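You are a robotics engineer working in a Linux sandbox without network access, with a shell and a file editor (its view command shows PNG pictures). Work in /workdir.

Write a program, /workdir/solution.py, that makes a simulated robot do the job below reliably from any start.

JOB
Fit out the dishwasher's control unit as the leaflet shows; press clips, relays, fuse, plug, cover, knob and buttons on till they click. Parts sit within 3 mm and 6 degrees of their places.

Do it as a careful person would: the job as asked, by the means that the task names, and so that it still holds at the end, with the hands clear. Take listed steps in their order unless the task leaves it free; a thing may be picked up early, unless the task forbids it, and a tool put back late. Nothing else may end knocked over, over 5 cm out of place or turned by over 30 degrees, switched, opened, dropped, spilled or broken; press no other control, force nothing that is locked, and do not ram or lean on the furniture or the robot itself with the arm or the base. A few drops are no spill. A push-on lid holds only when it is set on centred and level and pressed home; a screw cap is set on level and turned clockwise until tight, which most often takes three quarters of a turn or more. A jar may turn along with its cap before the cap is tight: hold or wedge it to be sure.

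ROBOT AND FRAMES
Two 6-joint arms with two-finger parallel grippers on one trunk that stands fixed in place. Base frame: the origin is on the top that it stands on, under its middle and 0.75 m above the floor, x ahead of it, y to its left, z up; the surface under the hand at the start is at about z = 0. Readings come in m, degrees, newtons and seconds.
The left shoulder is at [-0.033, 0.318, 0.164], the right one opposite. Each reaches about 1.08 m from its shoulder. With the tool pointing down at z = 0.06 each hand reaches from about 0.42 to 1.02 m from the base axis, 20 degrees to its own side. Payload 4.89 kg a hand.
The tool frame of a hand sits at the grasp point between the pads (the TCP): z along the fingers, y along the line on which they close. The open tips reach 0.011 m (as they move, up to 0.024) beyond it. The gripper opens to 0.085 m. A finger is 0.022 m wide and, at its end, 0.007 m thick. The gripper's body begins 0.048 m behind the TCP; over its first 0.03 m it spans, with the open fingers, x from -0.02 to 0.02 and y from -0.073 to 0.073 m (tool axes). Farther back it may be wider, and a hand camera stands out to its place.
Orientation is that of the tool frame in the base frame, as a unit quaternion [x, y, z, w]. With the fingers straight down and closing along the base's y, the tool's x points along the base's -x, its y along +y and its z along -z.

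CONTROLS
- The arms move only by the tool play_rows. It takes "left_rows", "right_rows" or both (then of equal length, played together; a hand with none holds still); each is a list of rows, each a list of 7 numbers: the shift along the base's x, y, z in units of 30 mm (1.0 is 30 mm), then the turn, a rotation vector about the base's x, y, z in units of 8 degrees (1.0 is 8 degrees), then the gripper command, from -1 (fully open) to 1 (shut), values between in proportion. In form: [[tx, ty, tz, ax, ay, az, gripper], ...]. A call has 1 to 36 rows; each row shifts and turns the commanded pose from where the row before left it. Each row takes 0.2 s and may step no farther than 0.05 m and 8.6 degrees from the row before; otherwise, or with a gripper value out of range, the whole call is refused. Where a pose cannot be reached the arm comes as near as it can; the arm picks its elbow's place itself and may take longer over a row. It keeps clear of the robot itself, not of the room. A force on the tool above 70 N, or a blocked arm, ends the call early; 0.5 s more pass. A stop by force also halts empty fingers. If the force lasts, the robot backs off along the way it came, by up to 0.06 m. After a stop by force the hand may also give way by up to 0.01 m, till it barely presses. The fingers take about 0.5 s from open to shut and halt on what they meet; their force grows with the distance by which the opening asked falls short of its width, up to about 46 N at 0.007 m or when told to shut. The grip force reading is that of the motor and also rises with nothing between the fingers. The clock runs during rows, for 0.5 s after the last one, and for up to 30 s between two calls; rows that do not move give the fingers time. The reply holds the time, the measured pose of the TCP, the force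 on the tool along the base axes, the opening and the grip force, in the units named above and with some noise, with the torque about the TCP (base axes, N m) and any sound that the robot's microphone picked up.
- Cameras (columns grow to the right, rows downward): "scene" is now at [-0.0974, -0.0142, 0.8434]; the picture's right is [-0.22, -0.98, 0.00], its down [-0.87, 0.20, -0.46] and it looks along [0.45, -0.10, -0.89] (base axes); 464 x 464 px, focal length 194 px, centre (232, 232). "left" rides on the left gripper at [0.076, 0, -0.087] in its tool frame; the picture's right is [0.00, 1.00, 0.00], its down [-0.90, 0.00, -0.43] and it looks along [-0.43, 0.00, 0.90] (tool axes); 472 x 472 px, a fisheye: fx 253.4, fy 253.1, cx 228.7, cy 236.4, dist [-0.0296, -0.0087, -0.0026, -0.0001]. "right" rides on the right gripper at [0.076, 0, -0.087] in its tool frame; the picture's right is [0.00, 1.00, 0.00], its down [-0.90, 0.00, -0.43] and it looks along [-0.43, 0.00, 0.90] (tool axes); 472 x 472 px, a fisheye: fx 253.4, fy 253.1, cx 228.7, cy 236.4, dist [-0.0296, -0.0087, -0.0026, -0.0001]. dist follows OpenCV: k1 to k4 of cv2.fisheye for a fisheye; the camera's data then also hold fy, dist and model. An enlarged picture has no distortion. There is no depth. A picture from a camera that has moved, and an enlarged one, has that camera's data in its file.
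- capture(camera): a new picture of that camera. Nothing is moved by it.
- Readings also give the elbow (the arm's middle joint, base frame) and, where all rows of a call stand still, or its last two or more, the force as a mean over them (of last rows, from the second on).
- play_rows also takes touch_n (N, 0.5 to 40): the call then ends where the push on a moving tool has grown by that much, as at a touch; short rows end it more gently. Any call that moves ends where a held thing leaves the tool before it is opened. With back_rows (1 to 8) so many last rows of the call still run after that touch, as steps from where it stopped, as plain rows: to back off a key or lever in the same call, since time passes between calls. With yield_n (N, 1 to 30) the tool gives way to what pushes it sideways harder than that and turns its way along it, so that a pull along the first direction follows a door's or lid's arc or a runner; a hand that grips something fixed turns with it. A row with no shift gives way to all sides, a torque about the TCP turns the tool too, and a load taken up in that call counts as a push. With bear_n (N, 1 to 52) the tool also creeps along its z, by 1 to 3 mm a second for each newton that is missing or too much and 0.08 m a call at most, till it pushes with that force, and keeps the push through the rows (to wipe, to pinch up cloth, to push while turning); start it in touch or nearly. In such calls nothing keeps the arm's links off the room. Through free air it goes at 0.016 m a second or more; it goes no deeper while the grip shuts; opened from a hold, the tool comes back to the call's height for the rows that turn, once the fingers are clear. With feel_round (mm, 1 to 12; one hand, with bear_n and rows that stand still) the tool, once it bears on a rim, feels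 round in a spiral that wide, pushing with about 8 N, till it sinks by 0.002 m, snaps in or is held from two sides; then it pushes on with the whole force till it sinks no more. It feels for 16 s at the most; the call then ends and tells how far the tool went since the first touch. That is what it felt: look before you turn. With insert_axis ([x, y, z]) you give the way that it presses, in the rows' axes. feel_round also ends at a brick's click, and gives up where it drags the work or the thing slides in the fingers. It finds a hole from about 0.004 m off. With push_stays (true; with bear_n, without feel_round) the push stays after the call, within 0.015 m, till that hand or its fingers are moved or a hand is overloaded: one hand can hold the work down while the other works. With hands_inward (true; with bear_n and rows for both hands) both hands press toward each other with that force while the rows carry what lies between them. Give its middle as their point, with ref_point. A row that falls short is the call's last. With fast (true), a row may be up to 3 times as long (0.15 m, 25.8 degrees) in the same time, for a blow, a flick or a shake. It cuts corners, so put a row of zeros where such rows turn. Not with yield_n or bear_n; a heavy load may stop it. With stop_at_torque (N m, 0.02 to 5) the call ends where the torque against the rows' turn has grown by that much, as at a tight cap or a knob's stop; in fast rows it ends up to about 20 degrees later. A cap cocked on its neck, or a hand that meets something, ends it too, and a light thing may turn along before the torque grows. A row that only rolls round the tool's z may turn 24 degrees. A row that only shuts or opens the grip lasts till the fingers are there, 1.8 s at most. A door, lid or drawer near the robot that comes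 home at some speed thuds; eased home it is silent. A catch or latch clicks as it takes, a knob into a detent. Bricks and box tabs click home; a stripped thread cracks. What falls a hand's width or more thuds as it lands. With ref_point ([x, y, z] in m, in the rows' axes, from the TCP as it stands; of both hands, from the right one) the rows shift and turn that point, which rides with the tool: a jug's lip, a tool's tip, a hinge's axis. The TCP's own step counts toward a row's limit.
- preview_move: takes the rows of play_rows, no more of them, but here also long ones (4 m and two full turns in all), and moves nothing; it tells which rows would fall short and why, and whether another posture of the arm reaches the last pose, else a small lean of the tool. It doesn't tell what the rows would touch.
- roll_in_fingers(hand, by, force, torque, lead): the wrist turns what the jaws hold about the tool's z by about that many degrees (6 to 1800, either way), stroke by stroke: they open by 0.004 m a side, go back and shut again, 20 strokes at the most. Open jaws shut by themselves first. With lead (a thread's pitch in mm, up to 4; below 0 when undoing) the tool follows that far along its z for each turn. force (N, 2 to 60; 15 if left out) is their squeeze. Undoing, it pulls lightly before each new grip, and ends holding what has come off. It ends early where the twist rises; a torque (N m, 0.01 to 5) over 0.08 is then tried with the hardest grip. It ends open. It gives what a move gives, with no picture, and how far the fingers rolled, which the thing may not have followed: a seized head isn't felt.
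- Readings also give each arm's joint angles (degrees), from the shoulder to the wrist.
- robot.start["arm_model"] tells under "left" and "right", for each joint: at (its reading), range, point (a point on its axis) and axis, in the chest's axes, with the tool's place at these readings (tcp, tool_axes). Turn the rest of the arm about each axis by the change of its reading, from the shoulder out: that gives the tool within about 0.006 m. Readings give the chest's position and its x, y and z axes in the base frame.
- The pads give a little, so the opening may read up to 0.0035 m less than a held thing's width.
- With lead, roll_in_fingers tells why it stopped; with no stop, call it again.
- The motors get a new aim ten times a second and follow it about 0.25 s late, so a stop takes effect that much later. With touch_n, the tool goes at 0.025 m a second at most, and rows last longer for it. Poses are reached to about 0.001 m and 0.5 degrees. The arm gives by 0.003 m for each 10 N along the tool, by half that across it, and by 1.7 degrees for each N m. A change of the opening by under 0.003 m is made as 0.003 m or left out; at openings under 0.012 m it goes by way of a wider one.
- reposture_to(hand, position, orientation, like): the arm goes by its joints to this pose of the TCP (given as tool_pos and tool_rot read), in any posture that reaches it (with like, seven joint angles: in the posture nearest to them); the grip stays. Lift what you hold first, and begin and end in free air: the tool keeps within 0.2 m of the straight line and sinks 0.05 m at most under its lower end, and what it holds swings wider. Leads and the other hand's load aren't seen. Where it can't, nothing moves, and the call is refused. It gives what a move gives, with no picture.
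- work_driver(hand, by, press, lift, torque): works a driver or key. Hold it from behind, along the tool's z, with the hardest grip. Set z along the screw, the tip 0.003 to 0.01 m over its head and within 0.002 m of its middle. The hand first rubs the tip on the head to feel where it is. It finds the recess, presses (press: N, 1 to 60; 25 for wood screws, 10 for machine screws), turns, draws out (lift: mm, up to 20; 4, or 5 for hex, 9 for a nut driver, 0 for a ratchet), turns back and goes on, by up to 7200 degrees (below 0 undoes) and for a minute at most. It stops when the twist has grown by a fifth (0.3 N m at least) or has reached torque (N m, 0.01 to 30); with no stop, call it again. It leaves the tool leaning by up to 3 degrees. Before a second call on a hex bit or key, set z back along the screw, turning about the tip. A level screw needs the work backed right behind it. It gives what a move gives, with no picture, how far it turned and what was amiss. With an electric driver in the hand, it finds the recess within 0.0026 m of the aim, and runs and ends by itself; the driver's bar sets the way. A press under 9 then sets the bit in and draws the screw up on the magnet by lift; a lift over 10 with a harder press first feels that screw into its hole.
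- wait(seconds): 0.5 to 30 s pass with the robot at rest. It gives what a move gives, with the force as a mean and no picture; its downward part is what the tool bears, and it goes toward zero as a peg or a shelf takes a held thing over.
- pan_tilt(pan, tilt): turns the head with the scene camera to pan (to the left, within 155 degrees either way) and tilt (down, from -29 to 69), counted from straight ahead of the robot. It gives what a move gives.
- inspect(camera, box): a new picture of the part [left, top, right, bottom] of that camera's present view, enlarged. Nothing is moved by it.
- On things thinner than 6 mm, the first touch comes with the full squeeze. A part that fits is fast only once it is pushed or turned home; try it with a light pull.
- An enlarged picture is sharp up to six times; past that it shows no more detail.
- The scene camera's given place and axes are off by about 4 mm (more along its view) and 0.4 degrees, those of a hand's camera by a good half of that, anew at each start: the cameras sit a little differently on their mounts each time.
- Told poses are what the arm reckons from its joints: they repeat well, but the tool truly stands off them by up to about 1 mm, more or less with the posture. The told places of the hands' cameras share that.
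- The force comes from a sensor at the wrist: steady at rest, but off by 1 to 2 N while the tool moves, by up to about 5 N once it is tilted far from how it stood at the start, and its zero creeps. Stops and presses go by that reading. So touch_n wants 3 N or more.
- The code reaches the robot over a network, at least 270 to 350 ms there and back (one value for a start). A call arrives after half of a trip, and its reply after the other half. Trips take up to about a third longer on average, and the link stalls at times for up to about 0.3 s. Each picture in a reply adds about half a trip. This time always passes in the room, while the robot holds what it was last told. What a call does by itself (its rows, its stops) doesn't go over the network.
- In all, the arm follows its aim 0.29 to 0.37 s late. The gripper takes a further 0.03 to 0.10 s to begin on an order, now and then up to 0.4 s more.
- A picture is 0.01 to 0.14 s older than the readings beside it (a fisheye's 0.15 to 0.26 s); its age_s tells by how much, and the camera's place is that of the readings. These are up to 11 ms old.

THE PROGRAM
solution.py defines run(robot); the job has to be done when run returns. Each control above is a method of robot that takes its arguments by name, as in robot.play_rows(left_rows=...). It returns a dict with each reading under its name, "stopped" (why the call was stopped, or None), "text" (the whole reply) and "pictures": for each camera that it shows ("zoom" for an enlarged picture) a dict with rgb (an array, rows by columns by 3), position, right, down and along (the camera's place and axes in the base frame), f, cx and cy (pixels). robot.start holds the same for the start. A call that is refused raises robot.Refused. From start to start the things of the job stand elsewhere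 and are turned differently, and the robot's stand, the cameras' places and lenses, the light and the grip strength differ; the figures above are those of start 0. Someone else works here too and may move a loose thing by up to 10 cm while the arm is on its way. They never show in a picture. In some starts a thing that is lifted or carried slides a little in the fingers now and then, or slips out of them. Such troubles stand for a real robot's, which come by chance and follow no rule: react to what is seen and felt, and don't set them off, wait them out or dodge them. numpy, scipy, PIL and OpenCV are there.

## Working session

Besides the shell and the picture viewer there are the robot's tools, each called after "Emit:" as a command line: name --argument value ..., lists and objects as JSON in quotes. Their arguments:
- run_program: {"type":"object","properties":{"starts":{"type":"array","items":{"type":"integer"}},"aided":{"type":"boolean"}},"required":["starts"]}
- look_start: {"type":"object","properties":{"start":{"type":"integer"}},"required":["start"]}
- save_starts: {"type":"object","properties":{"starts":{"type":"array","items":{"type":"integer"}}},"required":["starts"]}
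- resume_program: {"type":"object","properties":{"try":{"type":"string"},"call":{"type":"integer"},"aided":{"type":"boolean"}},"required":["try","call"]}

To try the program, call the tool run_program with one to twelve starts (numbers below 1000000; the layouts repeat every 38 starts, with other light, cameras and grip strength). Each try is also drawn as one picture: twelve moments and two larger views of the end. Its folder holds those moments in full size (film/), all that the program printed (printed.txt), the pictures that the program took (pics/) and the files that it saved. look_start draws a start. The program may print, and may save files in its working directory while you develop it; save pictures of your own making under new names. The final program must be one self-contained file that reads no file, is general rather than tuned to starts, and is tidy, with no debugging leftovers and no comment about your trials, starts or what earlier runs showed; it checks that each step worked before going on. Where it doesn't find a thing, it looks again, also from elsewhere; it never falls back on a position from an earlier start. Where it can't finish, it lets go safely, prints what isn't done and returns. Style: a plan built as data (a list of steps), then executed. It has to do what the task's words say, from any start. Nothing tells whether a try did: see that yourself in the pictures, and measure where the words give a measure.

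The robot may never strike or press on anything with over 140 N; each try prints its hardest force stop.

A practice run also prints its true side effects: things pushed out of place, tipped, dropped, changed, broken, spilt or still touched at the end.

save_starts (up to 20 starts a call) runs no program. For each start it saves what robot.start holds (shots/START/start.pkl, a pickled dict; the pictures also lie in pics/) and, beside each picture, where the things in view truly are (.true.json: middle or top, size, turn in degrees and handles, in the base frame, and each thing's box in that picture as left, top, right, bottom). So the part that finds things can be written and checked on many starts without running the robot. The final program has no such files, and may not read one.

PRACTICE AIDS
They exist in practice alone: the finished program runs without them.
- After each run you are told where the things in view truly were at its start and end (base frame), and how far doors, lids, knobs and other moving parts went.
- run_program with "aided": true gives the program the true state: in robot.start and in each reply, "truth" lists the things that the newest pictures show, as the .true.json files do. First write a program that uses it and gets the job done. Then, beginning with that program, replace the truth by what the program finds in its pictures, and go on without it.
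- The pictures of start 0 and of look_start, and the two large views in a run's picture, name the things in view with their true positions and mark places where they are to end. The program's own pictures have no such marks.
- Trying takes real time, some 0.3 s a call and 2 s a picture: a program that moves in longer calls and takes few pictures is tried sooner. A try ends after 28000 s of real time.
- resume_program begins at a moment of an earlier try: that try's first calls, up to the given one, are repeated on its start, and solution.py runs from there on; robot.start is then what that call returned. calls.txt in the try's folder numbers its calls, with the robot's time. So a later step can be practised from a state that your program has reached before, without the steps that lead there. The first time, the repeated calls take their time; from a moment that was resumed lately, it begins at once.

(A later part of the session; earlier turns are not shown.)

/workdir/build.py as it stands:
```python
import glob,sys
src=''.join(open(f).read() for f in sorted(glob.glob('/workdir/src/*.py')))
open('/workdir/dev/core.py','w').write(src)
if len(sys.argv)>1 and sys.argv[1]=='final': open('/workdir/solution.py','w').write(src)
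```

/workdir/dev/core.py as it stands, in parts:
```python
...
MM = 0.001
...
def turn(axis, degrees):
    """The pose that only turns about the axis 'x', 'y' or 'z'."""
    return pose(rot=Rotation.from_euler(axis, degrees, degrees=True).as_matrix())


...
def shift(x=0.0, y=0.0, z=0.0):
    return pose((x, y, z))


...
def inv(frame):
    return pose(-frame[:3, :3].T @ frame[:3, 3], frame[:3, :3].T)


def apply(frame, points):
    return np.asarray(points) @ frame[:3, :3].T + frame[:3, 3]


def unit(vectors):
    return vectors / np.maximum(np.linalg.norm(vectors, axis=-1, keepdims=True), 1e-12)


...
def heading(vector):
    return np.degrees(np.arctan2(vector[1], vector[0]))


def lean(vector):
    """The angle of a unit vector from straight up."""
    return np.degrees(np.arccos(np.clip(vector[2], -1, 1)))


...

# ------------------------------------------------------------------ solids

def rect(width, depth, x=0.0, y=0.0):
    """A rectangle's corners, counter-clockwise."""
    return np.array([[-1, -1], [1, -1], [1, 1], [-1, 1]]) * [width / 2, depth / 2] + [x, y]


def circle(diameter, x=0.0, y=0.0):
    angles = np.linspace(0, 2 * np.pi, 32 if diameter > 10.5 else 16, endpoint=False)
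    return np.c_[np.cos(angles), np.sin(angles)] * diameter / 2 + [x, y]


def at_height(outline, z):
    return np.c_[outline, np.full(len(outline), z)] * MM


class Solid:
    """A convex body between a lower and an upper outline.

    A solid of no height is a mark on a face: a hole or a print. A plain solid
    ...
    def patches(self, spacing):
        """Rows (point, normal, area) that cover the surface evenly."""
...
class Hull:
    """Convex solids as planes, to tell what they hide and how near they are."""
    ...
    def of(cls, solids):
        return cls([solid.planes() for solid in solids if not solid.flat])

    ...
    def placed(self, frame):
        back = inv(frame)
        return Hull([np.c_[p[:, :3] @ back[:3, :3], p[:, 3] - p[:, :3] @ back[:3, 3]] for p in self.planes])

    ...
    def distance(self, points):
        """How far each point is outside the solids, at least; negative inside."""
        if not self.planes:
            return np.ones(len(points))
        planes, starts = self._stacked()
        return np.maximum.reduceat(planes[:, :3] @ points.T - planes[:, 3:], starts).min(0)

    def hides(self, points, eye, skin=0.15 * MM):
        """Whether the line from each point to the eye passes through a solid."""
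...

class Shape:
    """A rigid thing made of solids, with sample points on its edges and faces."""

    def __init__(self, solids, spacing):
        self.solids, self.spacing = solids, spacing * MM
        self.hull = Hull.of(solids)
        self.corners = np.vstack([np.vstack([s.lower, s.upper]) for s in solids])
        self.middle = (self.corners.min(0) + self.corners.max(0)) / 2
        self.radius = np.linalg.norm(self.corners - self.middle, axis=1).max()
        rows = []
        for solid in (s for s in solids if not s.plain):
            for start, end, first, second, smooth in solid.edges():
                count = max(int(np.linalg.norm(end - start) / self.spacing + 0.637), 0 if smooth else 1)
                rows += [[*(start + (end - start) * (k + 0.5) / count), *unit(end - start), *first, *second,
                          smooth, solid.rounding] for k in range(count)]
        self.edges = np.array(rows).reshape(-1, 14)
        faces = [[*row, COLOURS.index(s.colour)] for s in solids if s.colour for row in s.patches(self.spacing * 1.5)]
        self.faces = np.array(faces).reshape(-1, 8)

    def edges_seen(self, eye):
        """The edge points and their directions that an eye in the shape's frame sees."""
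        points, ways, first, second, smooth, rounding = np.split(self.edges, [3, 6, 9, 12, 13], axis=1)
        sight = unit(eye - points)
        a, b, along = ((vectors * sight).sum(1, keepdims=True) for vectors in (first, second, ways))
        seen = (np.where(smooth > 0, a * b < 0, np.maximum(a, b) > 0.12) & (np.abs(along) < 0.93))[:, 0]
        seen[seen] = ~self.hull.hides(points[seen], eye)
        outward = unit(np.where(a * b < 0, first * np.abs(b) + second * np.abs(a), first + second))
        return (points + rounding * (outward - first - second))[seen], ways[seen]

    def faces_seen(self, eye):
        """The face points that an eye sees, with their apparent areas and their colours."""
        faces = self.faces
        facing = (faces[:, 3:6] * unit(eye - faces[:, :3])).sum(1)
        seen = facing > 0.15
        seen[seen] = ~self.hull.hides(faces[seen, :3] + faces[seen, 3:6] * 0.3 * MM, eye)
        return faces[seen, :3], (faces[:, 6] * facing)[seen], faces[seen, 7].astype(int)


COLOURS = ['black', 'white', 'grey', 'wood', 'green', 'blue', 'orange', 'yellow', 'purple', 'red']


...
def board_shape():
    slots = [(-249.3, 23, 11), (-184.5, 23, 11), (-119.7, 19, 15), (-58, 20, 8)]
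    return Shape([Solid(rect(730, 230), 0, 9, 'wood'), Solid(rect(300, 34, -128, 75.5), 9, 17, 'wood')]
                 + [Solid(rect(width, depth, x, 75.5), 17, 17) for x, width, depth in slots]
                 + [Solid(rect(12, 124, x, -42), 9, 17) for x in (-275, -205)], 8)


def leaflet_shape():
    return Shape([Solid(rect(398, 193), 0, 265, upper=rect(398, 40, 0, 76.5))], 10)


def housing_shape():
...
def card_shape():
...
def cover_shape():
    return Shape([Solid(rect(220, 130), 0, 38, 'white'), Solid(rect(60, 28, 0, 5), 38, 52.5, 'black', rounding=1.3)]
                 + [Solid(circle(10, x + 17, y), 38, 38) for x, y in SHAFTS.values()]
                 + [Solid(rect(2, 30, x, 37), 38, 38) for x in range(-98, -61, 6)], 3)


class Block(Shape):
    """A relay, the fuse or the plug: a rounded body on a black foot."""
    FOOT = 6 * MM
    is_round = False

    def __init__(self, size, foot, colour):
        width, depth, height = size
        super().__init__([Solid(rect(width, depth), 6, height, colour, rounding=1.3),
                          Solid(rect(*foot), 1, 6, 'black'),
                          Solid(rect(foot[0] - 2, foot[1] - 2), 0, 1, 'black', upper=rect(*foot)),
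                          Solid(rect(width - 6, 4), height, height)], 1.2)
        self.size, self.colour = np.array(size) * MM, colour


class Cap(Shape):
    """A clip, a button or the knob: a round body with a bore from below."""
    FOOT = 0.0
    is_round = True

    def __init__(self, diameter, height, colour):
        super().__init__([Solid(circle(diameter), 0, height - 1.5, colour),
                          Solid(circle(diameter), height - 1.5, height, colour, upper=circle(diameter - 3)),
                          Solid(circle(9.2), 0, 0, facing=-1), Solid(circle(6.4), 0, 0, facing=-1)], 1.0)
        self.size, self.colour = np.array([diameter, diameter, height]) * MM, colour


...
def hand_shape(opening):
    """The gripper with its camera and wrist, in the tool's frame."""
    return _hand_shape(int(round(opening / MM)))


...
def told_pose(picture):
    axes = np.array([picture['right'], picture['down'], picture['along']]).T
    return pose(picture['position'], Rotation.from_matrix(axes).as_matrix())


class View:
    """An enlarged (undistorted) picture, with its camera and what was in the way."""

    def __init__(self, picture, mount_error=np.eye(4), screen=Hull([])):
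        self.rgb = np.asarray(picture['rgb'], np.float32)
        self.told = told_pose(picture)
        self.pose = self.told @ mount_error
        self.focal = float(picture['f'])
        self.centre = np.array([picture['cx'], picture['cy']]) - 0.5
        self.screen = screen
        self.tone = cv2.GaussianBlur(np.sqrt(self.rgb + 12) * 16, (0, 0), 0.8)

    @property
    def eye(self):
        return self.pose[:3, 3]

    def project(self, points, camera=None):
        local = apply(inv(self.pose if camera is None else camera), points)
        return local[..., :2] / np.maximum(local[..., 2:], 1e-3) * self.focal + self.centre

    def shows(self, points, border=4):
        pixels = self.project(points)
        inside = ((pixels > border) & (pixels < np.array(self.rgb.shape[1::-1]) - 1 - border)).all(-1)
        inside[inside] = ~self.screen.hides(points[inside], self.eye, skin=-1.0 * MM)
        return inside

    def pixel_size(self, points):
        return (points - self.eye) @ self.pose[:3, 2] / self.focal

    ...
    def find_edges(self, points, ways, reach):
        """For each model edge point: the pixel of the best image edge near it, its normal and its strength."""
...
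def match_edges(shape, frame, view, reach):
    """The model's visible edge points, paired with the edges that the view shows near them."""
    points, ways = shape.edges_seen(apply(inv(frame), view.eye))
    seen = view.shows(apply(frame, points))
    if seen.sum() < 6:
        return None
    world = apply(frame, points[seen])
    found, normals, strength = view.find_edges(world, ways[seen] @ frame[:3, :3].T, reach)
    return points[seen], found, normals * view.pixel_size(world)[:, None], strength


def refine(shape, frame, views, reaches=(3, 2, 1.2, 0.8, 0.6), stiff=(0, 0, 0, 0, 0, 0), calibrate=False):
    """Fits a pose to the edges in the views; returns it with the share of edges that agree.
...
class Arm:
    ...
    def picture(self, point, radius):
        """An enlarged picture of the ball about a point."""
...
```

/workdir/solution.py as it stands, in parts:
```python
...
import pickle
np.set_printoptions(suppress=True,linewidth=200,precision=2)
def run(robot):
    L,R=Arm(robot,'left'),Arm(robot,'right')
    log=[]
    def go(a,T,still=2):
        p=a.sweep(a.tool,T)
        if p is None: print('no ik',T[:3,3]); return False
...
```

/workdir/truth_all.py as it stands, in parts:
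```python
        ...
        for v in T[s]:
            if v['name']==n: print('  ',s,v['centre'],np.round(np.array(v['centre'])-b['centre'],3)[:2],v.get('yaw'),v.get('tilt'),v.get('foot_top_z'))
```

View /workdir/v/a.png

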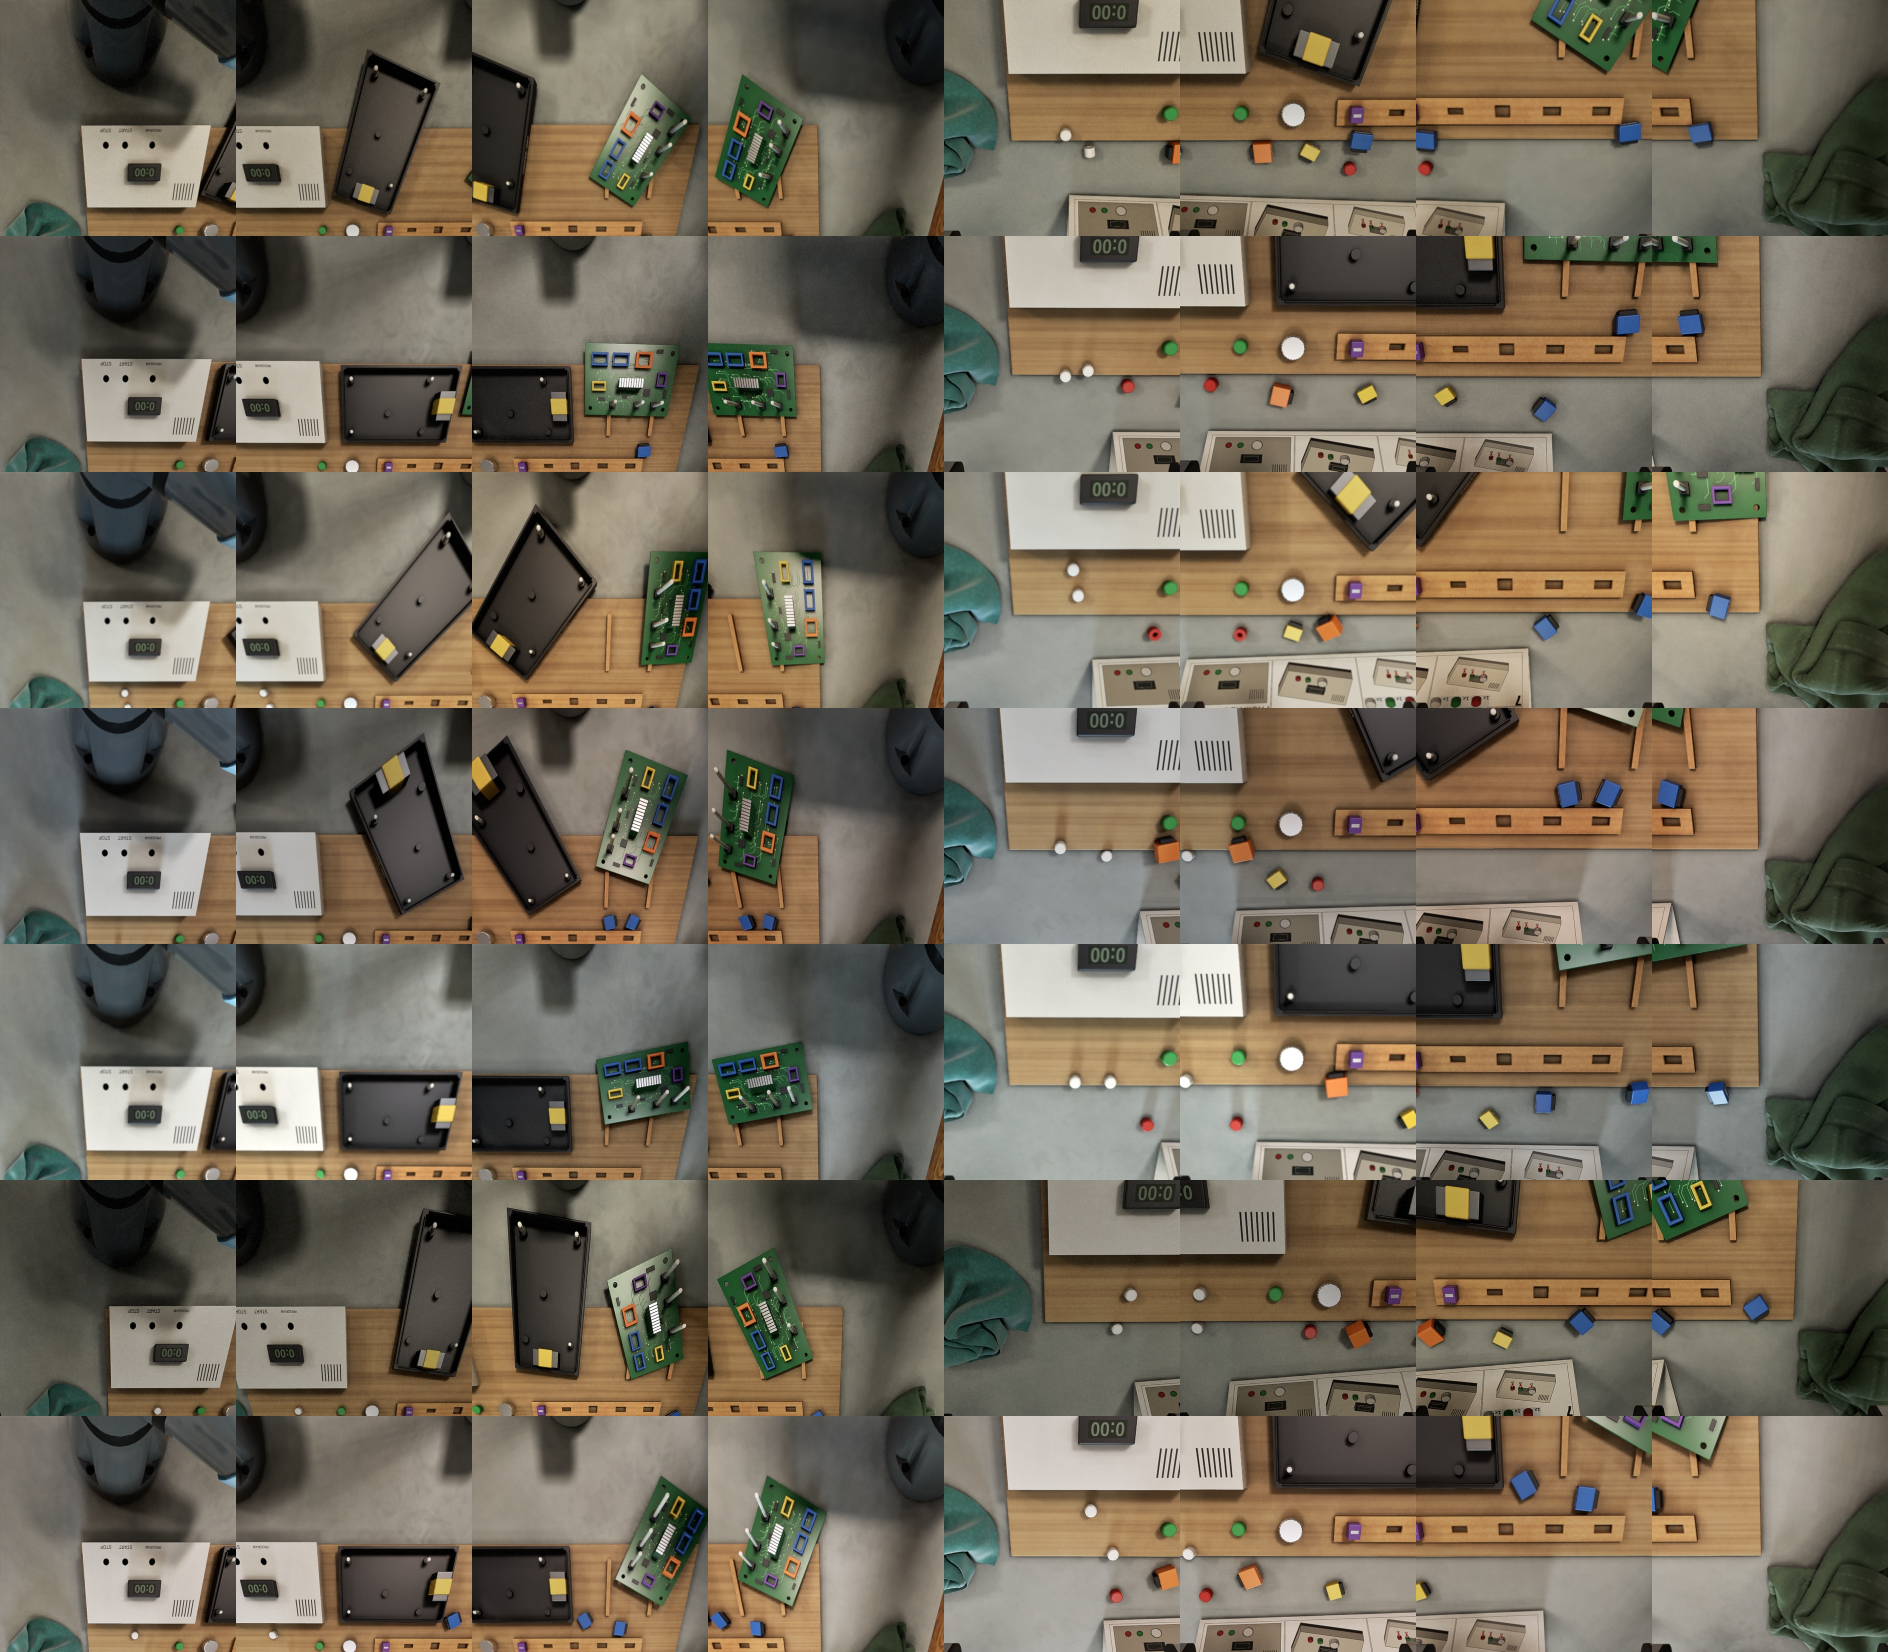

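```bash
cd /workdir
cat > dev/colstat.py <<'E'
import sys,pickle; sys.path.insert(0,'/workdir/dev')
from core import *
import matplotlib; matplotlib.use('Agg'); import matplotlib.pyplot as plt
fig,ax=plt.subplots(2,2,figsize=(16,12)); ax=ax.ravel()
C={'blue r':'b','orange':'orangered','fuse':'gold','coding':'purple','green':'lime','red':'r','clip':'c','knob':'m','cover':'teal','housing':'k','card':'g','board':'saddlebrown','rack':'tan','table':'grey'}
rng=np.random.default_rng(0)
for k in (1,4,7,13,16,22,26,35):
    log,tr=pickle.load(open(f'/workdir/runs/009_start{k}/log.pkl','rb'))
    for side in('left','right'):
        vs=[View(l[3]) for l in log if l[1]==side]
        px=np.vstack([v.rgb.reshape(-1,3)[::7] for v in vs]); sat=np.ptp(px,axis=1)/np.maximum(px.max(1),1)
        w=np.median(px[(sat<.3)&(px.mean(1)>40)],axis=0); print(k,side,w)
        for v in vs:
            hsv=cv2.cvtColor(np.float32(cv2.GaussianBlur(v.rgb,(0,0),1)/w),cv2.COLOR_RGB2HSV)
            def put(n,P):
                P=P[v.shows(P)]; u=np.int32(v.project(P)); h=hsv[u[:,1],u[:,0]]; hh=(h[:,0]+30)%360-30
                ax[0].scatter(hh,h[:,1],c=C[n],s=4); ax[1].scatter(hh,h[:,1],c=C[n],s=4); ax[2].scatter(h[:,1],h[:,2],c=C[n],s=4); ax[3].scatter(hh,h[:,2],c=C[n],s=4)
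            for t in tr:
                n=[n for n in C if n in t['name']]
                if not n: continue
                n=n[0]; F=shift(*t['centre'])@turn('z',t['yaw']); r=rng.uniform(-1,1,(20,3))
                if n=='board':
                    put(n,apply(F,r*[.36,.005,0]+[0,.107,0])); put('rack',apply(F,r*[.14,.001,0]+[-.128,.087,.008])); put('table',apply(F,r*[.25,.02,0]+[0,-.27,0]))
                elif n=='cover': put(n,apply(F,r*[.05,.01,0]+[.03,.045,.011]))
                elif n=='housing': put(n,apply(F,r*[.05,.03,0]+[.02,0,-.01]))
                elif n=='card': put(n,apply(F,r*[.06,.002,0]+[0,.05,-.024]))
                else: put(n,apply(F,r[:6]*[.003,.003,0]+[0,.005*(n=='coding'),(t['foot_top_z'][1]-t['centre'][2])]))
ax[1].set_xlim(-15,65); ax[3].set_xlim(-15,65); plt.tight_layout(); plt.savefig('/workdir/v/a.png',dpi=90)
E
python dev/colstat.py | tr '\n' ' '
```

```text
Traceback (most recent call last):
  File "/workdir/dev/colstat.py", line 3, in <module>
    import matplotlib; matplotlib.use('Agg'); import matplotlib.pyplot as plt
    ^^^^^^^^^^^^^^^^^
ModuleNotFoundError: No module named 'matplotlib'
```

View /workdir/v/a.png

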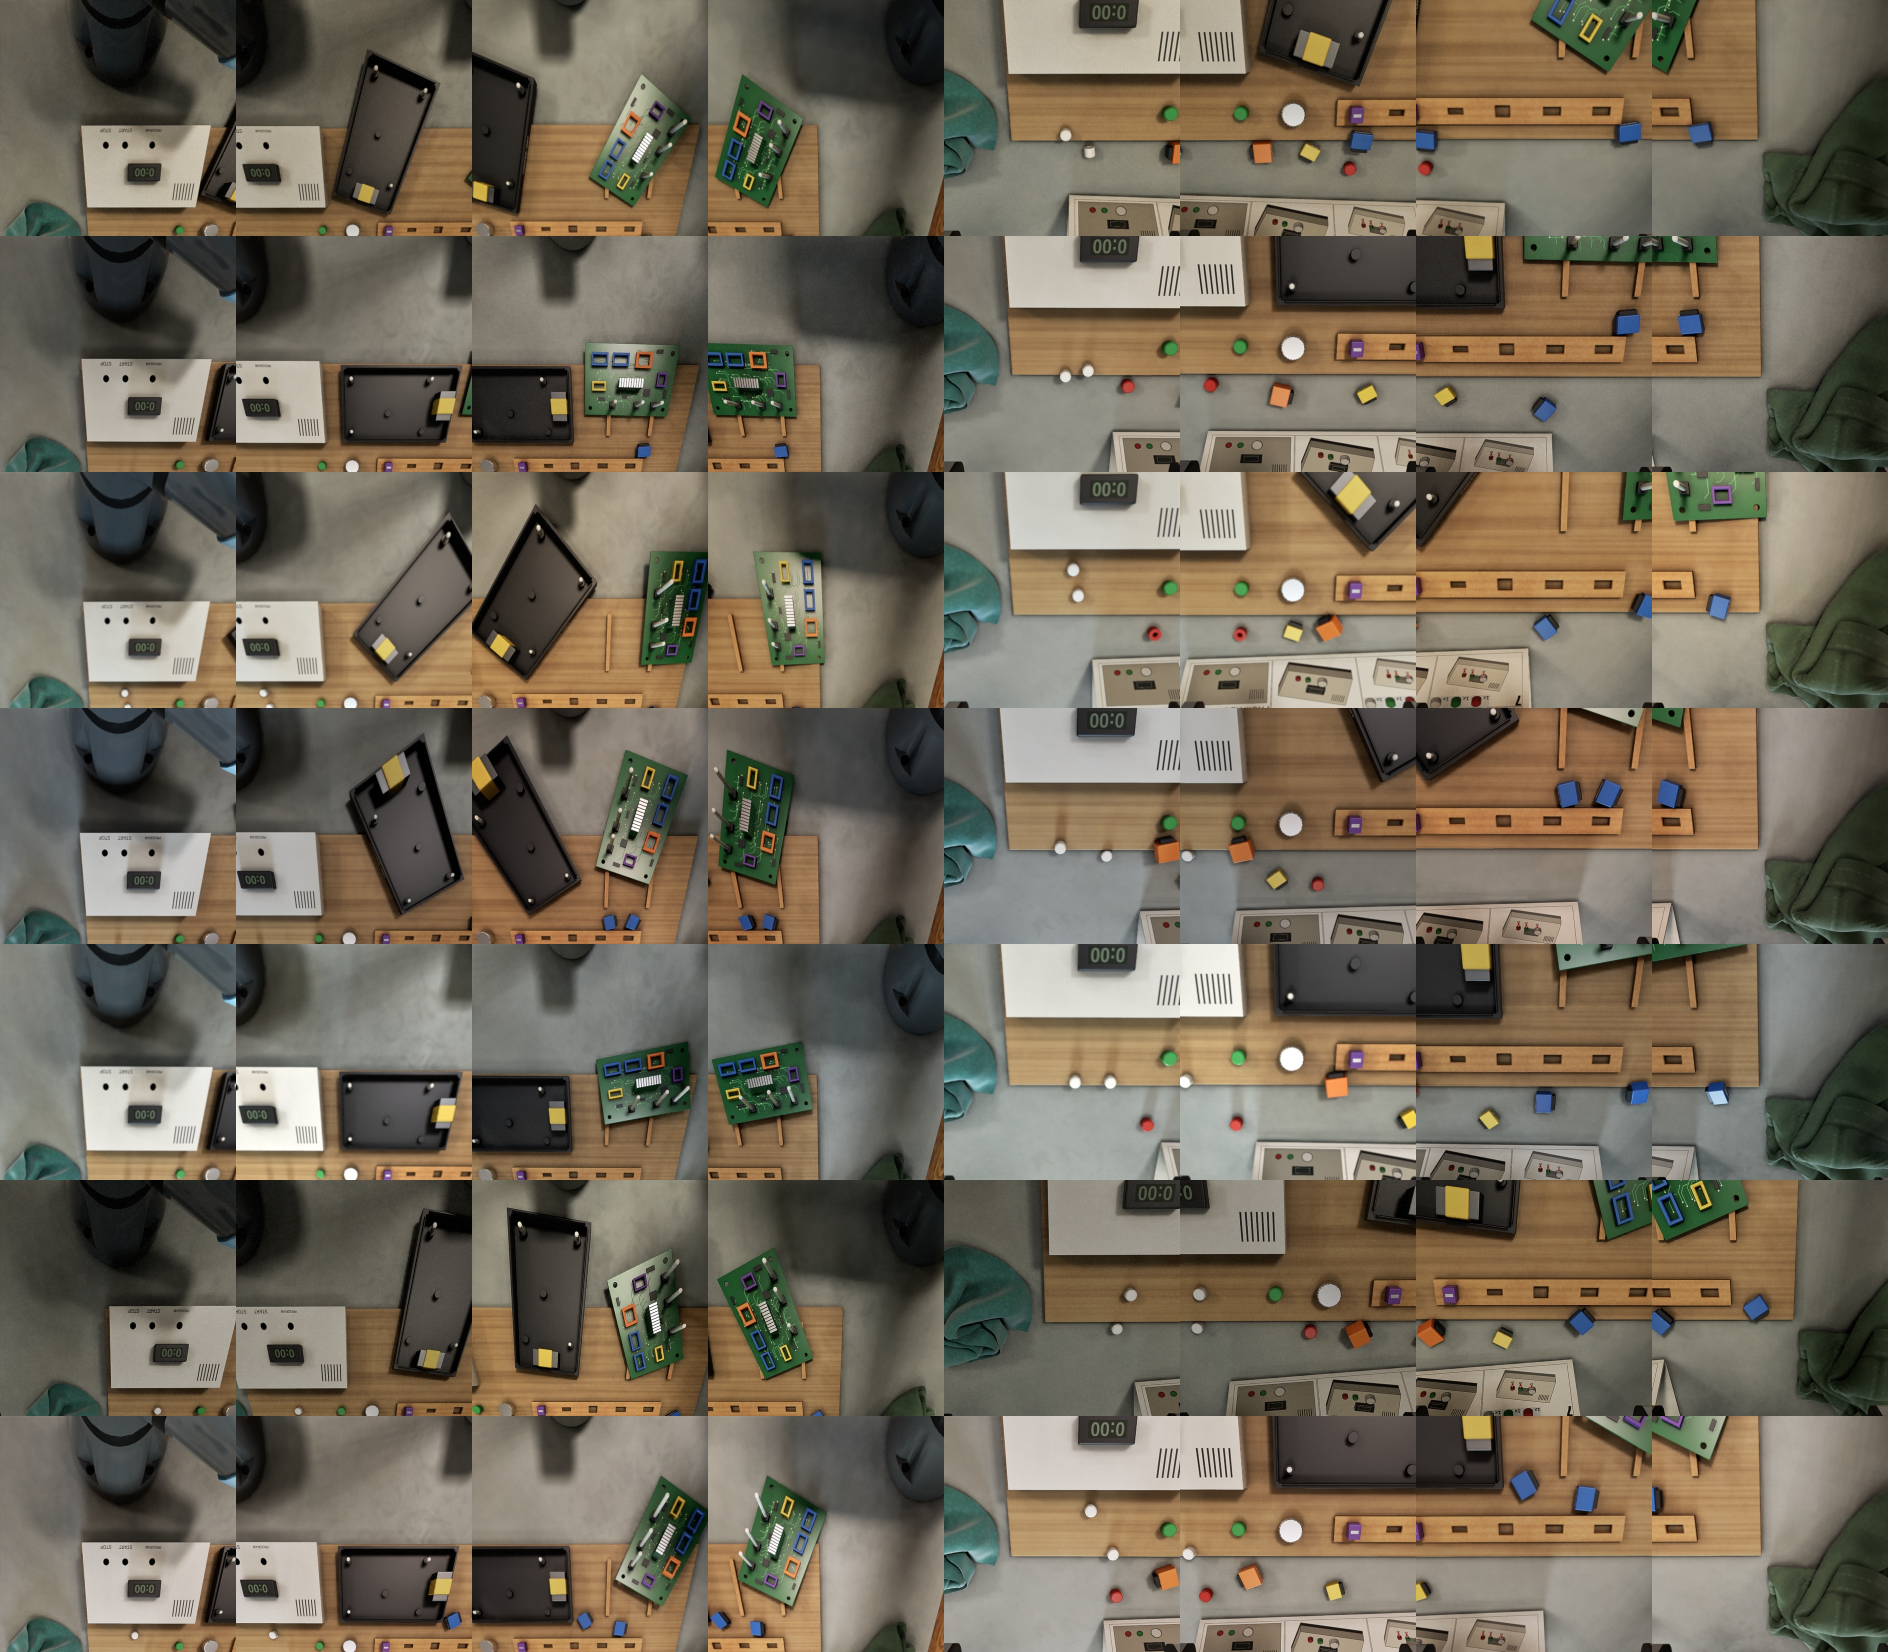

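```bash
cd /workdir && python - <<'E'
s=open('dev/colstat.py').read()
s=s.replace("import matplotlib; matplotlib.use('Agg'); import matplotlib.pyplot as plt\nfig,ax=plt.subplots(2,2,figsize=(16,12)); ax=ax.ravel()\n","from collections import defaultdict\nD=defaultdict(list)\n")
a=s.index("                ax[0].scatter"); b=s.index("            for t in tr:")
s=s[:a]+"                D[n].append(np.c_[hh,h[:,1],h[:,2]]); D[n+str(k)+side].append(hh)\n"+s[b:]
s=s[:s.index("ax[1].set_xlim")]+'''np.set_printoptions(suppress=True,linewidth=200,precision=2)
for n in C:
    X=np.vstack(D[n]); p=np.percentile(X,[1,8,50,92,99],axis=0); print(n.ljust(8),p[:,0].round(),p[:,1],p[:,2])
for k in (1,4,7,13,16,22,26,35):
    print(k,[[np.percentile(np.concatenate(D[n+str(k)+s]),[5,50,95]).round().tolist() if sum(map(len,D[n+str(k)+s])) else None for n in('orange','rack','board')] for s in('left','right')])
'''
s=s.replace("; print(k,side,w)","")
open('dev/colstat.py','w').write(s)
E
python dev/colstat.py
```

```text
blue r   [214. 219. 221. 222. 224.] [0.24 0.58 0.69 0.74 0.85] [0.96 1.31 1.5  1.75 2.19]
orange   [22. 23. 24. 27. 27.] [0.51 0.53 0.66 0.76 0.79] [1.52 1.55 1.67 2.07 2.19]
fuse     [47. 47. 49. 54. 54.] [0.36 0.39 0.5  0.62 0.66] [1.57 1.62 1.76 2.1  2.14]
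coding   [213. 262. 269. 272. 285.] [0.11 0.14 0.5  0.56 0.59] [1.01 1.07 1.24 1.55 2.08]
green    [119. 129. 132. 133. 134.] [0.48 0.5  0.54 0.58 0.61] [1.09 1.12 1.2  1.34 1.54]
red      [-2. -1.  1.  2.  2.] [0.47 0.51 0.62 0.73 0.9 ] [0.41 1.17 1.44 1.61 1.63]
clip     [ 33. 221. 233. 248. 263.] [0.03 0.04 0.08 0.12 0.3 ] [1.08 1.74 1.9  2.05 2.08]
knob     [  9. 221. 248. 316. 328.] [0.03 0.04 0.06 0.14 0.15] [0.97 1.02 1.78 2.04 2.07]
cover    [220. 222. 238. 267. 280.] [0.01 0.02 0.05 0.1  0.11] [1.56 1.61 1.69 1.8  1.87]
housing  [-28. -21. 292. 321. 329.] [0.03 0.04 0.06 0.08 0.09] [0.3  0.34 0.57 0.84 0.88]
card     [ -9.  24. 134. 195. 260.] [0.   0.02 0.12 0.62 0.81] [0.24 0.4  0.88 1.56 1.74]
board    [ 24.  28.  31.  36. 291.] [0.11 0.3  0.41 0.46 0.7 ] [0.53 1.09 1.28 1.41 1.65]
rack     [  9.  27.  29.  32. 312.] [0.37 0.44 0.5  0.53 0.57] [0.56 1.18 1.51 1.78 1.88]
table    [-27.  12.  48. 223. 312.] [0.   0.01 0.03 0.21 0.34] [0.08 0.3  0.81 1.19 1.3 ]
1 [[[24.0, 25.0, 25.0], [26.0, 29.0, 30.0], [23.0, 28.0, 29.0]], [None, [30.0, 30.0, 30.0], [30.0, 31.0, 32.0]]]
4 [[None, [28.0, 29.0, 30.0], [28.0, 30.0, 259.0]], [[22.0, 23.0, 23.0], [27.0, 29.0, 30.0], [28.0, 31.0, 32.0]]]
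7 [[None, [28.0, 29.0, 308.0], [26.0, 28.0, 29.0]], [[24.0, 24.0, 24.0], [28.0, 30.0, 181.0], [30.0, 32.0, 33.0]]]
13 [[None, [24.0, 31.0, 32.0], [29.0, 32.0, 220.0]], [[26.0, 26.0, 27.0], [34.0, 34.0, 187.0], [33.0, 35.0, 36.0]]]
16 [[None, [25.0, 27.0, 29.0], [27.0, 28.0, 30.0]], [[23.0, 23.0, 24.0], [25.0, 29.0, 30.0], [26.0, 29.0, 33.0]]]
22 [[None, [27.0, 28.0, 29.0], [27.0, 28.0, 31.0]], [[24.0, 24.0, 24.0], [17.0, 25.0, 29.0], [25.0, 31.0, 119.0]]]
26 [[[22.0, 23.0, 23.0], [27.0, 28.0, 30.0], [24.0, 30.0, 239.0]], [[23.0, 23.0, 24.0], [8.0, 28.0, 201.0], [29.0, 31.0, 32.0]]]
35 [[None, [28.0, 31.0, 32.0], [30.0, 31.0, 33.0]], [[26.0, 27.0, 27.0], [30.0, 32.0, 302.0], [32.0, 34.0, 36.0]]]
```

```bash
cd /workdir && python - <<'E'
s=open('src/b_solids.py').read()
a=s.index("class Shape:")
s=s[:a]+'''class Shape:
    """A rigid thing made of solids, with sample points on its edges and faces."""
    is_round, tumbles = False, False

    def __init__(self, solids, spacing):
        self.solids, spacing = solids, spacing * MM
        self.hull = Hull.of(solids)
        self.corners = np.vstack([np.vstack([s.lower, s.upper]) for s in solids])
        self.middle = (self.corners.min(0) + self.corners.max(0)) / 2
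        self.radius = np.linalg.norm(self.corners - self.middle, axis=1).max()
        rows = []
        for solid in (s for s in solids if not s.plain):
            for start, end, first, second, smooth in solid.edges():
                count = max(int(np.linalg.norm(end - start) / spacing + 0.637), 0 if smooth else 1)
                rows += [[*(start + (end - start) * (k + 0.5) / count), *unit(end - start), *first, *second,
                          smooth, solid.rounding] for k in range(count)]
        self.edges = np.array(rows).reshape(-1, 14)
        faces = np.array([[*row, list(COLOURS).index(s.colour)]
                          for s in solids if s.colour for row in s.patches(spacing * 1.5)]).reshape(-1, 8)
        self.faces = faces[self.hull.distance(faces[:, :3] + faces[:, 3:6] * 0.3 * MM) > 0]

    def edges_facing(self, eye):
        """Which edge points an eye in the shape's frame sees, and where they seem to lie."""
        points, ways, first, second, smooth, rounding = np.split(self.edges, [3, 6, 9, 12, 13], axis=1)
        sight = unit(eye - points)
        a, b, along = ((vectors * sight).sum(1, keepdims=True) for vectors in (first, second, ways))
        seen = (np.where(smooth > 0, a * b < 0, np.maximum(a, b) > 0.12) & (np.abs(along) < 0.93))[:, 0]
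        seen[seen] = ~self.hull.hides(points[seen], eye)
        outward = unit(np.where(a * b < 0, first * np.abs(b) + second * np.abs(a), first + second))
        return seen, points + rounding * (outward - first - second)

    def faces_facing(self, eye):
        """Which face points an eye in the shape's frame sees."""
        points, normals = self.faces[:, :3], self.faces[:, 3:6]
        seen = (normals * unit(eye - points)).sum(1) > 0.15
        seen[seen] = ~self.hull.hides((points + normals * 0.3 * MM)[seen], eye)
        return seen

    @functools.cache
    def clues(self, count):
        """About so many edge points, and half as many face points, to search by."""
        edges, faces, above = self.edges, self.faces, np.array([0, 0, 5.0])
        if not self.tumbles:
            edges, faces = edges[self.edges_facing(above)[0]], faces[self.faces_facing(above)]
        shuffle, colours = np.random.default_rng(0).permutation, np.unique(faces[:, 7])
        faces = [shuffle(faces[faces[:, 7] == colour])[:count // 2 // len(colours)] for colour in colours]
        return np.float32(shuffle(edges)[:count]), np.float32(np.vstack(faces))

    def alike(self, first, second, distance, angle):
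        """Whether two poses look the same."""
        cosines = (first[:3, :3] * second[:3, :3]).sum(0)
        across = 1 if self.is_round else abs(cosines[0]) if self.tumbles else cosines[0]
        return (np.linalg.norm(apply(first, self.middle) - apply(second, self.middle)) < distance
                and min(cosines[2], across) > np.cos(np.radians(angle)))
'''
s=s.replace('''

# ------------------------------------------------------------------ solids
''','''

# ------------------------------------------------------------------ solids

ANY = (-999, 999)
COLOURS = {  # ranges of hue, saturation and brightness, where the table's grey is 1
    'black': (ANY, (-1, 0.45), (-1, 0.75)),
    'grey': (ANY, (-1, 0.24), (0.6, 99)),
    'white': (ANY, (-1, 0.24), (1.3, 99)),
    'red': ((-14, 11), (0.38, 9), (0.3, 99)),
    'orange': ((12, 26.5), (0.45, 9), (0.5, 99)),
    'wood': ((22, 41), (0.25, 9), (0.5, 99)),
    'yellow': ((41, 66), (0.28, 9), (0.5, 99)),
    'green': ((112, 155), (0.25, 9), (0.2, 99)),
    'blue': ((198, 242), (0.28, 9), (0.25, 99)),
    'purple': ((252, 295), (0.28, 9), (0.25, 99)),
}

''')
open('src/b_solids.py','w').write(s)

s=open('src/d_vision.py').read()
old=s[s.index("class View:"):s.index("    @property\n    def eye")]
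s=s.replace(old,'''class Camera:
    """What is known of a hand's camera: how it sits on its mount, and how it renders colours."""

    def __init__(self):
        self.mount_error, self.grey, self.hue_shift = np.eye(4), np.full(3, 100.0), 0.0

    def hsv(self, rgb):
        hsv = cv2.cvtColor(np.float32(rgb / self.grey), cv2.COLOR_RGB2HSV)
        hsv[..., 0] = (hsv[..., 0] + self.hue_shift + 30) % 360 - 30
        return hsv

    def balance(self, pictures):
        """Takes the grey table and the wooden board in the pictures as colour references."""
        pixels = np.vstack([np.float32(picture['rgb'])[::4, ::4].reshape(-1, 3) for picture in pictures])
        dull = (np.ptp(pixels, axis=1) < 0.3 * pixels.max(1)) & (pixels.mean(1) > 40)
        self.grey, self.hue_shift = np.median(pixels[dull], axis=0), 0.0
        hue, saturation, value = self.hsv(pixels[None])[0].T
        self.hue_shift = 31 - np.median(hue[(np.abs(hue - 31) < 15) & (saturation > 0.3) & (value > 0.8)])


class View:
    """An enlarged (undistorted) picture, with its camera and what was in the way."""

    def __init__(self, picture, camera, screen=Hull([])):
        self.rgb = np.asarray(picture['rgb'], np.float32)
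        self.camera, self.screen = camera, screen
        self.told = told_pose(picture)
        self.pose = self.told @ camera.mount_error
        self.focal = float(picture['f'])
        self.centre = np.array([picture['cx'], picture['cy']]) - 0.5
        self.tone = cv2.GaussianBlur(np.sqrt(self.rgb + 12) * 16, (0, 0), 0.8)

    @functools.cached_property
    def signs(self):
        """Per pixel: how well it fits each colour, then the doubled direction of an edge through it."""
        hsv = self.camera.hsv(cv2.GaussianBlur(self.rgb, (0, 0), 1.0))
        softness = np.float32([3, 0.12, 0.3])
        colours = [np.clip(np.minimum(hsv - low, high - hsv) / softness + 0.5, 0, 1).prod(2)
                   for low, high in np.float32(list(COLOURS.values())).transpose(0, 2, 1)]
        dx, dy = (cv2.Sobel(self.tone, -1, *order, scale=1 / 8) for order in ((1, 0), (0, 1)))
        doubled = np.dstack([(dy * dy - dx * dx).sum(2), -2 * (dx * dy).sum(2)])
        strength = np.clip((np.sqrt(np.linalg.norm(doubled, axis=2)) - 1.8) / 4, 0, 1)
        thin = cv2.Canny(np.int16(dx * 100), np.int16(dy * 100), 100, 120, L2gradient=True) > 0
        return np.dstack(colours + [unit(doubled) * (strength * thin)[..., None]])

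''')
s=s.replace('''    points, ways = shape.edges_seen(apply(inv(frame), view.eye))
    seen = view.shows(apply(frame, points))
''','''    seen, points = shape.edges_facing(apply(inv(frame), view.eye))
    seen[seen] = view.shows(apply(frame, points[seen]))
''').replace("view.find_edges(world, ways[seen] @ frame","view.find_edges(world, shape.edges[seen, 3:6] @ frame")
open('src/d_vision.py','w').write(s)
s=open('src/c_shapes.py').read()
s=s.replace("    FOOT = 6 * MM\n    is_round = False\n","    tumbles = True\n").replace("    FOOT = 0.0\n    is_round = True\n","    tumbles, is_round = True, True\n")
s=s.replace("Solid(circle(6.4), 0, 0, facing=-1)","Solid(circle(6.4), 0, 0, 'black', facing=-1)").replace("Solid(rect(398, 193), 0, 265, upper","Solid(rect(398, 193), 0, 265, 'grey', upper")
open('src/c_shapes.py','w').write(s)
E
cat > src/e_search.py <<'E'


# ------------------------------------------------------------------ search

class Evidence:
    """A view's signs, blurred, without the places that other things account for."""

    def __init__(self, view, blur, others):
        self.view, self.scale = view, min(1.0, 1.5 / blur)
        maps = cv2.resize(view.signs, None, fx=self.scale, fy=self.scale, interpolation=cv2.INTER_AREA)
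        self.open = np.ones(maps.shape[:2], np.float32)
        for corners in others:
            pixels = (view.project(corners) + 0.5) * self.scale - 0.5
            if np.all(view.pixel_size(corners) > 0) and np.abs(pixels).max() < 1e4:
                cv2.fillConvexPoly(self.open, cv2.convexHull(np.int32(pixels * 16)), 0, shift=4)
        maps = cv2.GaussianBlur(maps * self.open[..., None], (0, 0), blur * self.scale)
        edges = maps[..., -2:] * np.sqrt(2 * np.pi) * blur
        maps[..., -2:] = edges / np.maximum(np.linalg.norm(edges, axis=2, keepdims=True), 1)
        self.maps = np.pad(np.dstack([maps, np.ones_like(self.open)]), ((1, 1), (1, 1), (0, 0)))

    def cells(self, x, y):
        """The maps' rows and columns for the sight lines (x, y, 1) of the camera."""
        gain, (left, top) = self.view.focal * self.scale, (self.view.centre + 0.5) * self.scale + 1
        return (np.clip(y * gain + float(top), 0, self.maps.shape[0] - 1).astype(int),
                np.clip(x * gain + float(left), 0, self.maps.shape[1] - 1).astype(int))

    def tally(self, clues, frames):
        """For each pose: the edges' sum and count, and the colours' sum and count."""
        edges, faces = clues
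        local = np.float32(inv(self.view.pose) @ frames)
        rot, at = local[:, :3, :3], local[:, :3, 3:]
        eyes = -(at * rot).sum(1)

        def sight_lines(points):
            x, y, z = (rot @ points.T + at).transpose(1, 0, 2)
            return x / np.maximum(z, 0.01), y / np.maximum(z, 0.01)

        def facing(points, normals):
            return eyes @ normals.T - (points * normals).sum(1)

        x, y = sight_lines(edges[:, :3])
        way = rot @ edges[:, 3:6].T
        dx, dy = way[:, 0] - x * way[:, 2], way[:, 1] - y * way[:, 2]
        a, b = facing(edges[:, :3], edges[:, 6:9]), facing(edges[:, :3], edges[:, 9:12])
        cosine, sine, inside = self.maps[..., -3:][self.cells(x, y)].transpose(2, 0, 1)
        weight = np.where(edges[:, 12] > 0, a * b < 0, np.maximum(a, b) > 0) * inside
        length = dx * dx + dy * dy
        along = (cosine * (dx * dx - dy * dy) + sine * 2 * dx * dy) / (length + 0.05)
        cells = self.cells(*sight_lines(faces[:, :3]))
        share = np.maximum(facing(faces[:, :3], faces[:, 3:6]), 0) / np.linalg.norm(eyes, axis=1, keepdims=True)
        share *= self.maps[..., -1][cells]
        fits = self.maps[(*cells, faces[:, 7].astype(int))]
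        return np.array([(along * weight).sum(1), weight.sum(1), (fits * share).sum(1), share.sum(1)])


def rate(shape, frames, views, tolerance, others=()):
    """How well each of many poses fits the views' edges and colours, give or take the tolerance."""
    clues = shape.clues(100 if len(frames) > 20000 else 400)
    middles = frames[:, :3, :3] @ shape.middle + frames[:, :3, 3]
    sums = np.zeros((4, len(frames)))
    for view in views:
        size = np.maximum(view.pixel_size(middles), 1e-6)
        off_centre = np.abs(view.project(middles) - len(view.rgb) / 2).max(1)
        near = np.flatnonzero(off_centre < len(view.rgb) / 2 + 0.5 * shape.radius / size)
        if len(near):
            evidence = Evidence(view, max(tolerance / np.median(size[near]), 0.7), others)
            for batch in np.array_split(near, len(near) // 400 + 1):
                sums[:, batch] += evidence.tally(clues, frames[batch])
    return sums[0] / (sums[1] + 0.15 * len(clues[0])) + 0.5 * sums[2] / (sums[3] + 0.1 * len(clues[1]))


def best_apart(shape, frames, scores, count, distance, angle):
    """The best poses that are unlike each other."""
    chosen = []
    for frame in frames[np.argsort(-scores)[:count * 60]]:
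        if len(chosen) < count and not any(shape.alike(frame, other, distance, angle) for other in chosen):
            chosen.append(frame)
    return np.array(chosen)


def scatter(shape, frames, count, spread, sway):
    """So many random poses about each of the frames; spread and sway go by the base's axes."""
    random = np.random.default_rng(len(frames) + count)
    frames = np.repeat(frames, count, axis=0)
    amount = np.tile(np.linspace(0, 1.3, count), len(frames) // count)[:, None]
    middles = frames[:, :3, :3] @ shape.middle + frames[:, :3, 3] + random.normal(size=(len(frames), 3)) * spread * amount
    spins = Rotation.from_rotvec(random.normal(size=(len(frames), 3)) * sway * amount)
    return frames_of(shape, spins.as_matrix() @ frames[:, :3, :3], middles)


def frames_of(shape, rots, middles):
    """The poses that have these turns and put the shape's middle at these points."""
    frames = np.tile(np.eye(4), (len(middles), 1, 1))
    frames[:, :3, :3], frames[:, :3, 3] = rots, middles - rots @ shape.middle
    return frames


def judge(shape, frame, views):
    """The share of the shape's visible faces that show their colour."""
    fits = []
    for view in views:
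        faces = shape.faces[shape.faces_facing(apply(inv(frame), view.eye))]
        faces = faces[view.shows(apply(frame, faces[:, :3]))]
        column, row = np.rint(view.project(apply(frame, faces[:, :3]))).astype(int).T
        fits += view.signs[row, column, faces[:, 7].astype(int)].tolist()
    return np.mean(fits) if fits else 0.0


def search(shape, frames, views, tolerances, others=(), rise=1.0, keep=16):
    """Narrows many guesses down to a few poses that fit the views, the best first.

    rise tells how freely the poses may leave their height and level on the way.
    """
    for tolerance in np.array(tolerances) * MM:
        sway = min(tolerance / shape.radius * 1.3, 0.25)
        for again in (True, False):
            scores = rate(shape, frames, views, tolerance, others)
            frames = best_apart(shape, frames, scores, keep, 3 * tolerance, max(12, np.degrees(2 * sway)))
            if again or tolerance > tolerances[-1] * MM:
                frames = scatter(shape, frames, 60, np.array([1, 1, rise]) * tolerance * 0.7,
                                 np.array([rise, rise, 1]) * sway * 0.7)
    return frames
E
python build.py; cat > dev/t_big.py <<'E'
import sys,pickle,time; sys.path.insert(0,'/workdir/dev')
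from core import *
np.set_printoptions(suppress=True,linewidth=200,precision=1)
def load(k):
    log,tr=pickle.load(open(f'/workdir/runs/009_start{k}/log.pkl','rb'))
    cams={s:Camera() for s in('left','right')}
    for s,c in cams.items(): c.balance([l[3] for l in log if l[1]==s])
    return [View(l[3],cams[l[1]],hand_shape(l[4]).hull.placed(l[2])) for l in log],tr
def grid(shape,xs,ys,z,yaws,step):
    P=np.array([[x,y,z+shape.middle[2]] for x in np.arange(*xs,step) for y in np.arange(*ys,step)])
    return np.vstack([frames_of(shape,turn('z',a)[None,:3,:3],P) for a in yaws])
S={'board':(board_shape(),(.22,.42),(-.25,.1),0,np.arange(-100,-79,2.5),0),'leaflet':(leaflet_shape(),(.5,.75),(-.4,.2),0,np.arange(-110,-69,3),0),'cover':(cover_shape(),(.1,.5),(-.55,.35),.009,np.arange(0,360,10),.5),'housing':(housing_shape(),(.1,.5),(-.55,.35),.007,np.arange(0,360,10),.5),'card':(card_shape(),(.1,.5),(-.55,.4),.012,np.arange(0,360,10),.7)}
if __name__=='__main__':
  for k in (1,4,7,13,16,22,26,35):
    vs,tr=load(k)
    for n,(sh,xs,ys,z,yaws,rise) in S.items():
        t0=time.time(); F=search(sh,grid(sh,xs,ys,z,yaws,.012),vs,(8,5,3),rise=rise,keep=10); t1=time.time()
        sc=rate(sh,F,vs,.003)
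        f,ag=refine(sh,F[0],vs,(5,4,3,2),stiff=(0,0,0,0,0,0) if rise else (0,0,1,1,1,0))
        t=[t for t in tr if n in t['name']][0]
        print(k,n.ljust(8),'%.1fs'%(t1-t0),(sc[:3]*100).round(),'err',(apply(f,sh.middle)-t['centre'])*1000,round((heading(f[:3,0])-t['yaw']+180)%360-180,1),'tilt',round(lean(f[:3,2]),1),t['tilt'],'ag %.2f col %.2f'%(ag,judge(sh,f,vs)))
E
python dev/t_big.py
```

```text
Traceback (most recent call last):
  File "/workdir/dev/t_big.py", line 17, in <module>
    t0=time.time(); F=search(sh,grid(sh,xs,ys,z,yaws,.012),vs,(8,5,3),rise=rise,keep=10); t1=time.time()
                      ~~~~~~^^^^^^^^^^^^^^^^^^^^^^^^^^^^^^^^^^^^^^^^^^^^^^^^^^^^^^^^^^^^
  File "/workdir/dev/core.py", line 632, in search
    scores = rate(shape, frames, views, tolerance, others)
  File "/workdir/dev/core.py", line 581, in rate
    evidence = Evidence(view, max(tolerance / np.median(size[near]), 0.7), others)
  File "/workdir/dev/core.py", line 525, in __init__
    maps = cv2.resize(view.signs, None, fx=self.scale, fy=self.scale, interpolation=cv2.INTER_AREA)
cv2.error: OpenCV(4.12.0) /io/opencv/modules/imgproc/src/resize.cpp:4045: error: (-215:Assertion failed) func != 0 && cn <= 4 in function 'resize'
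```

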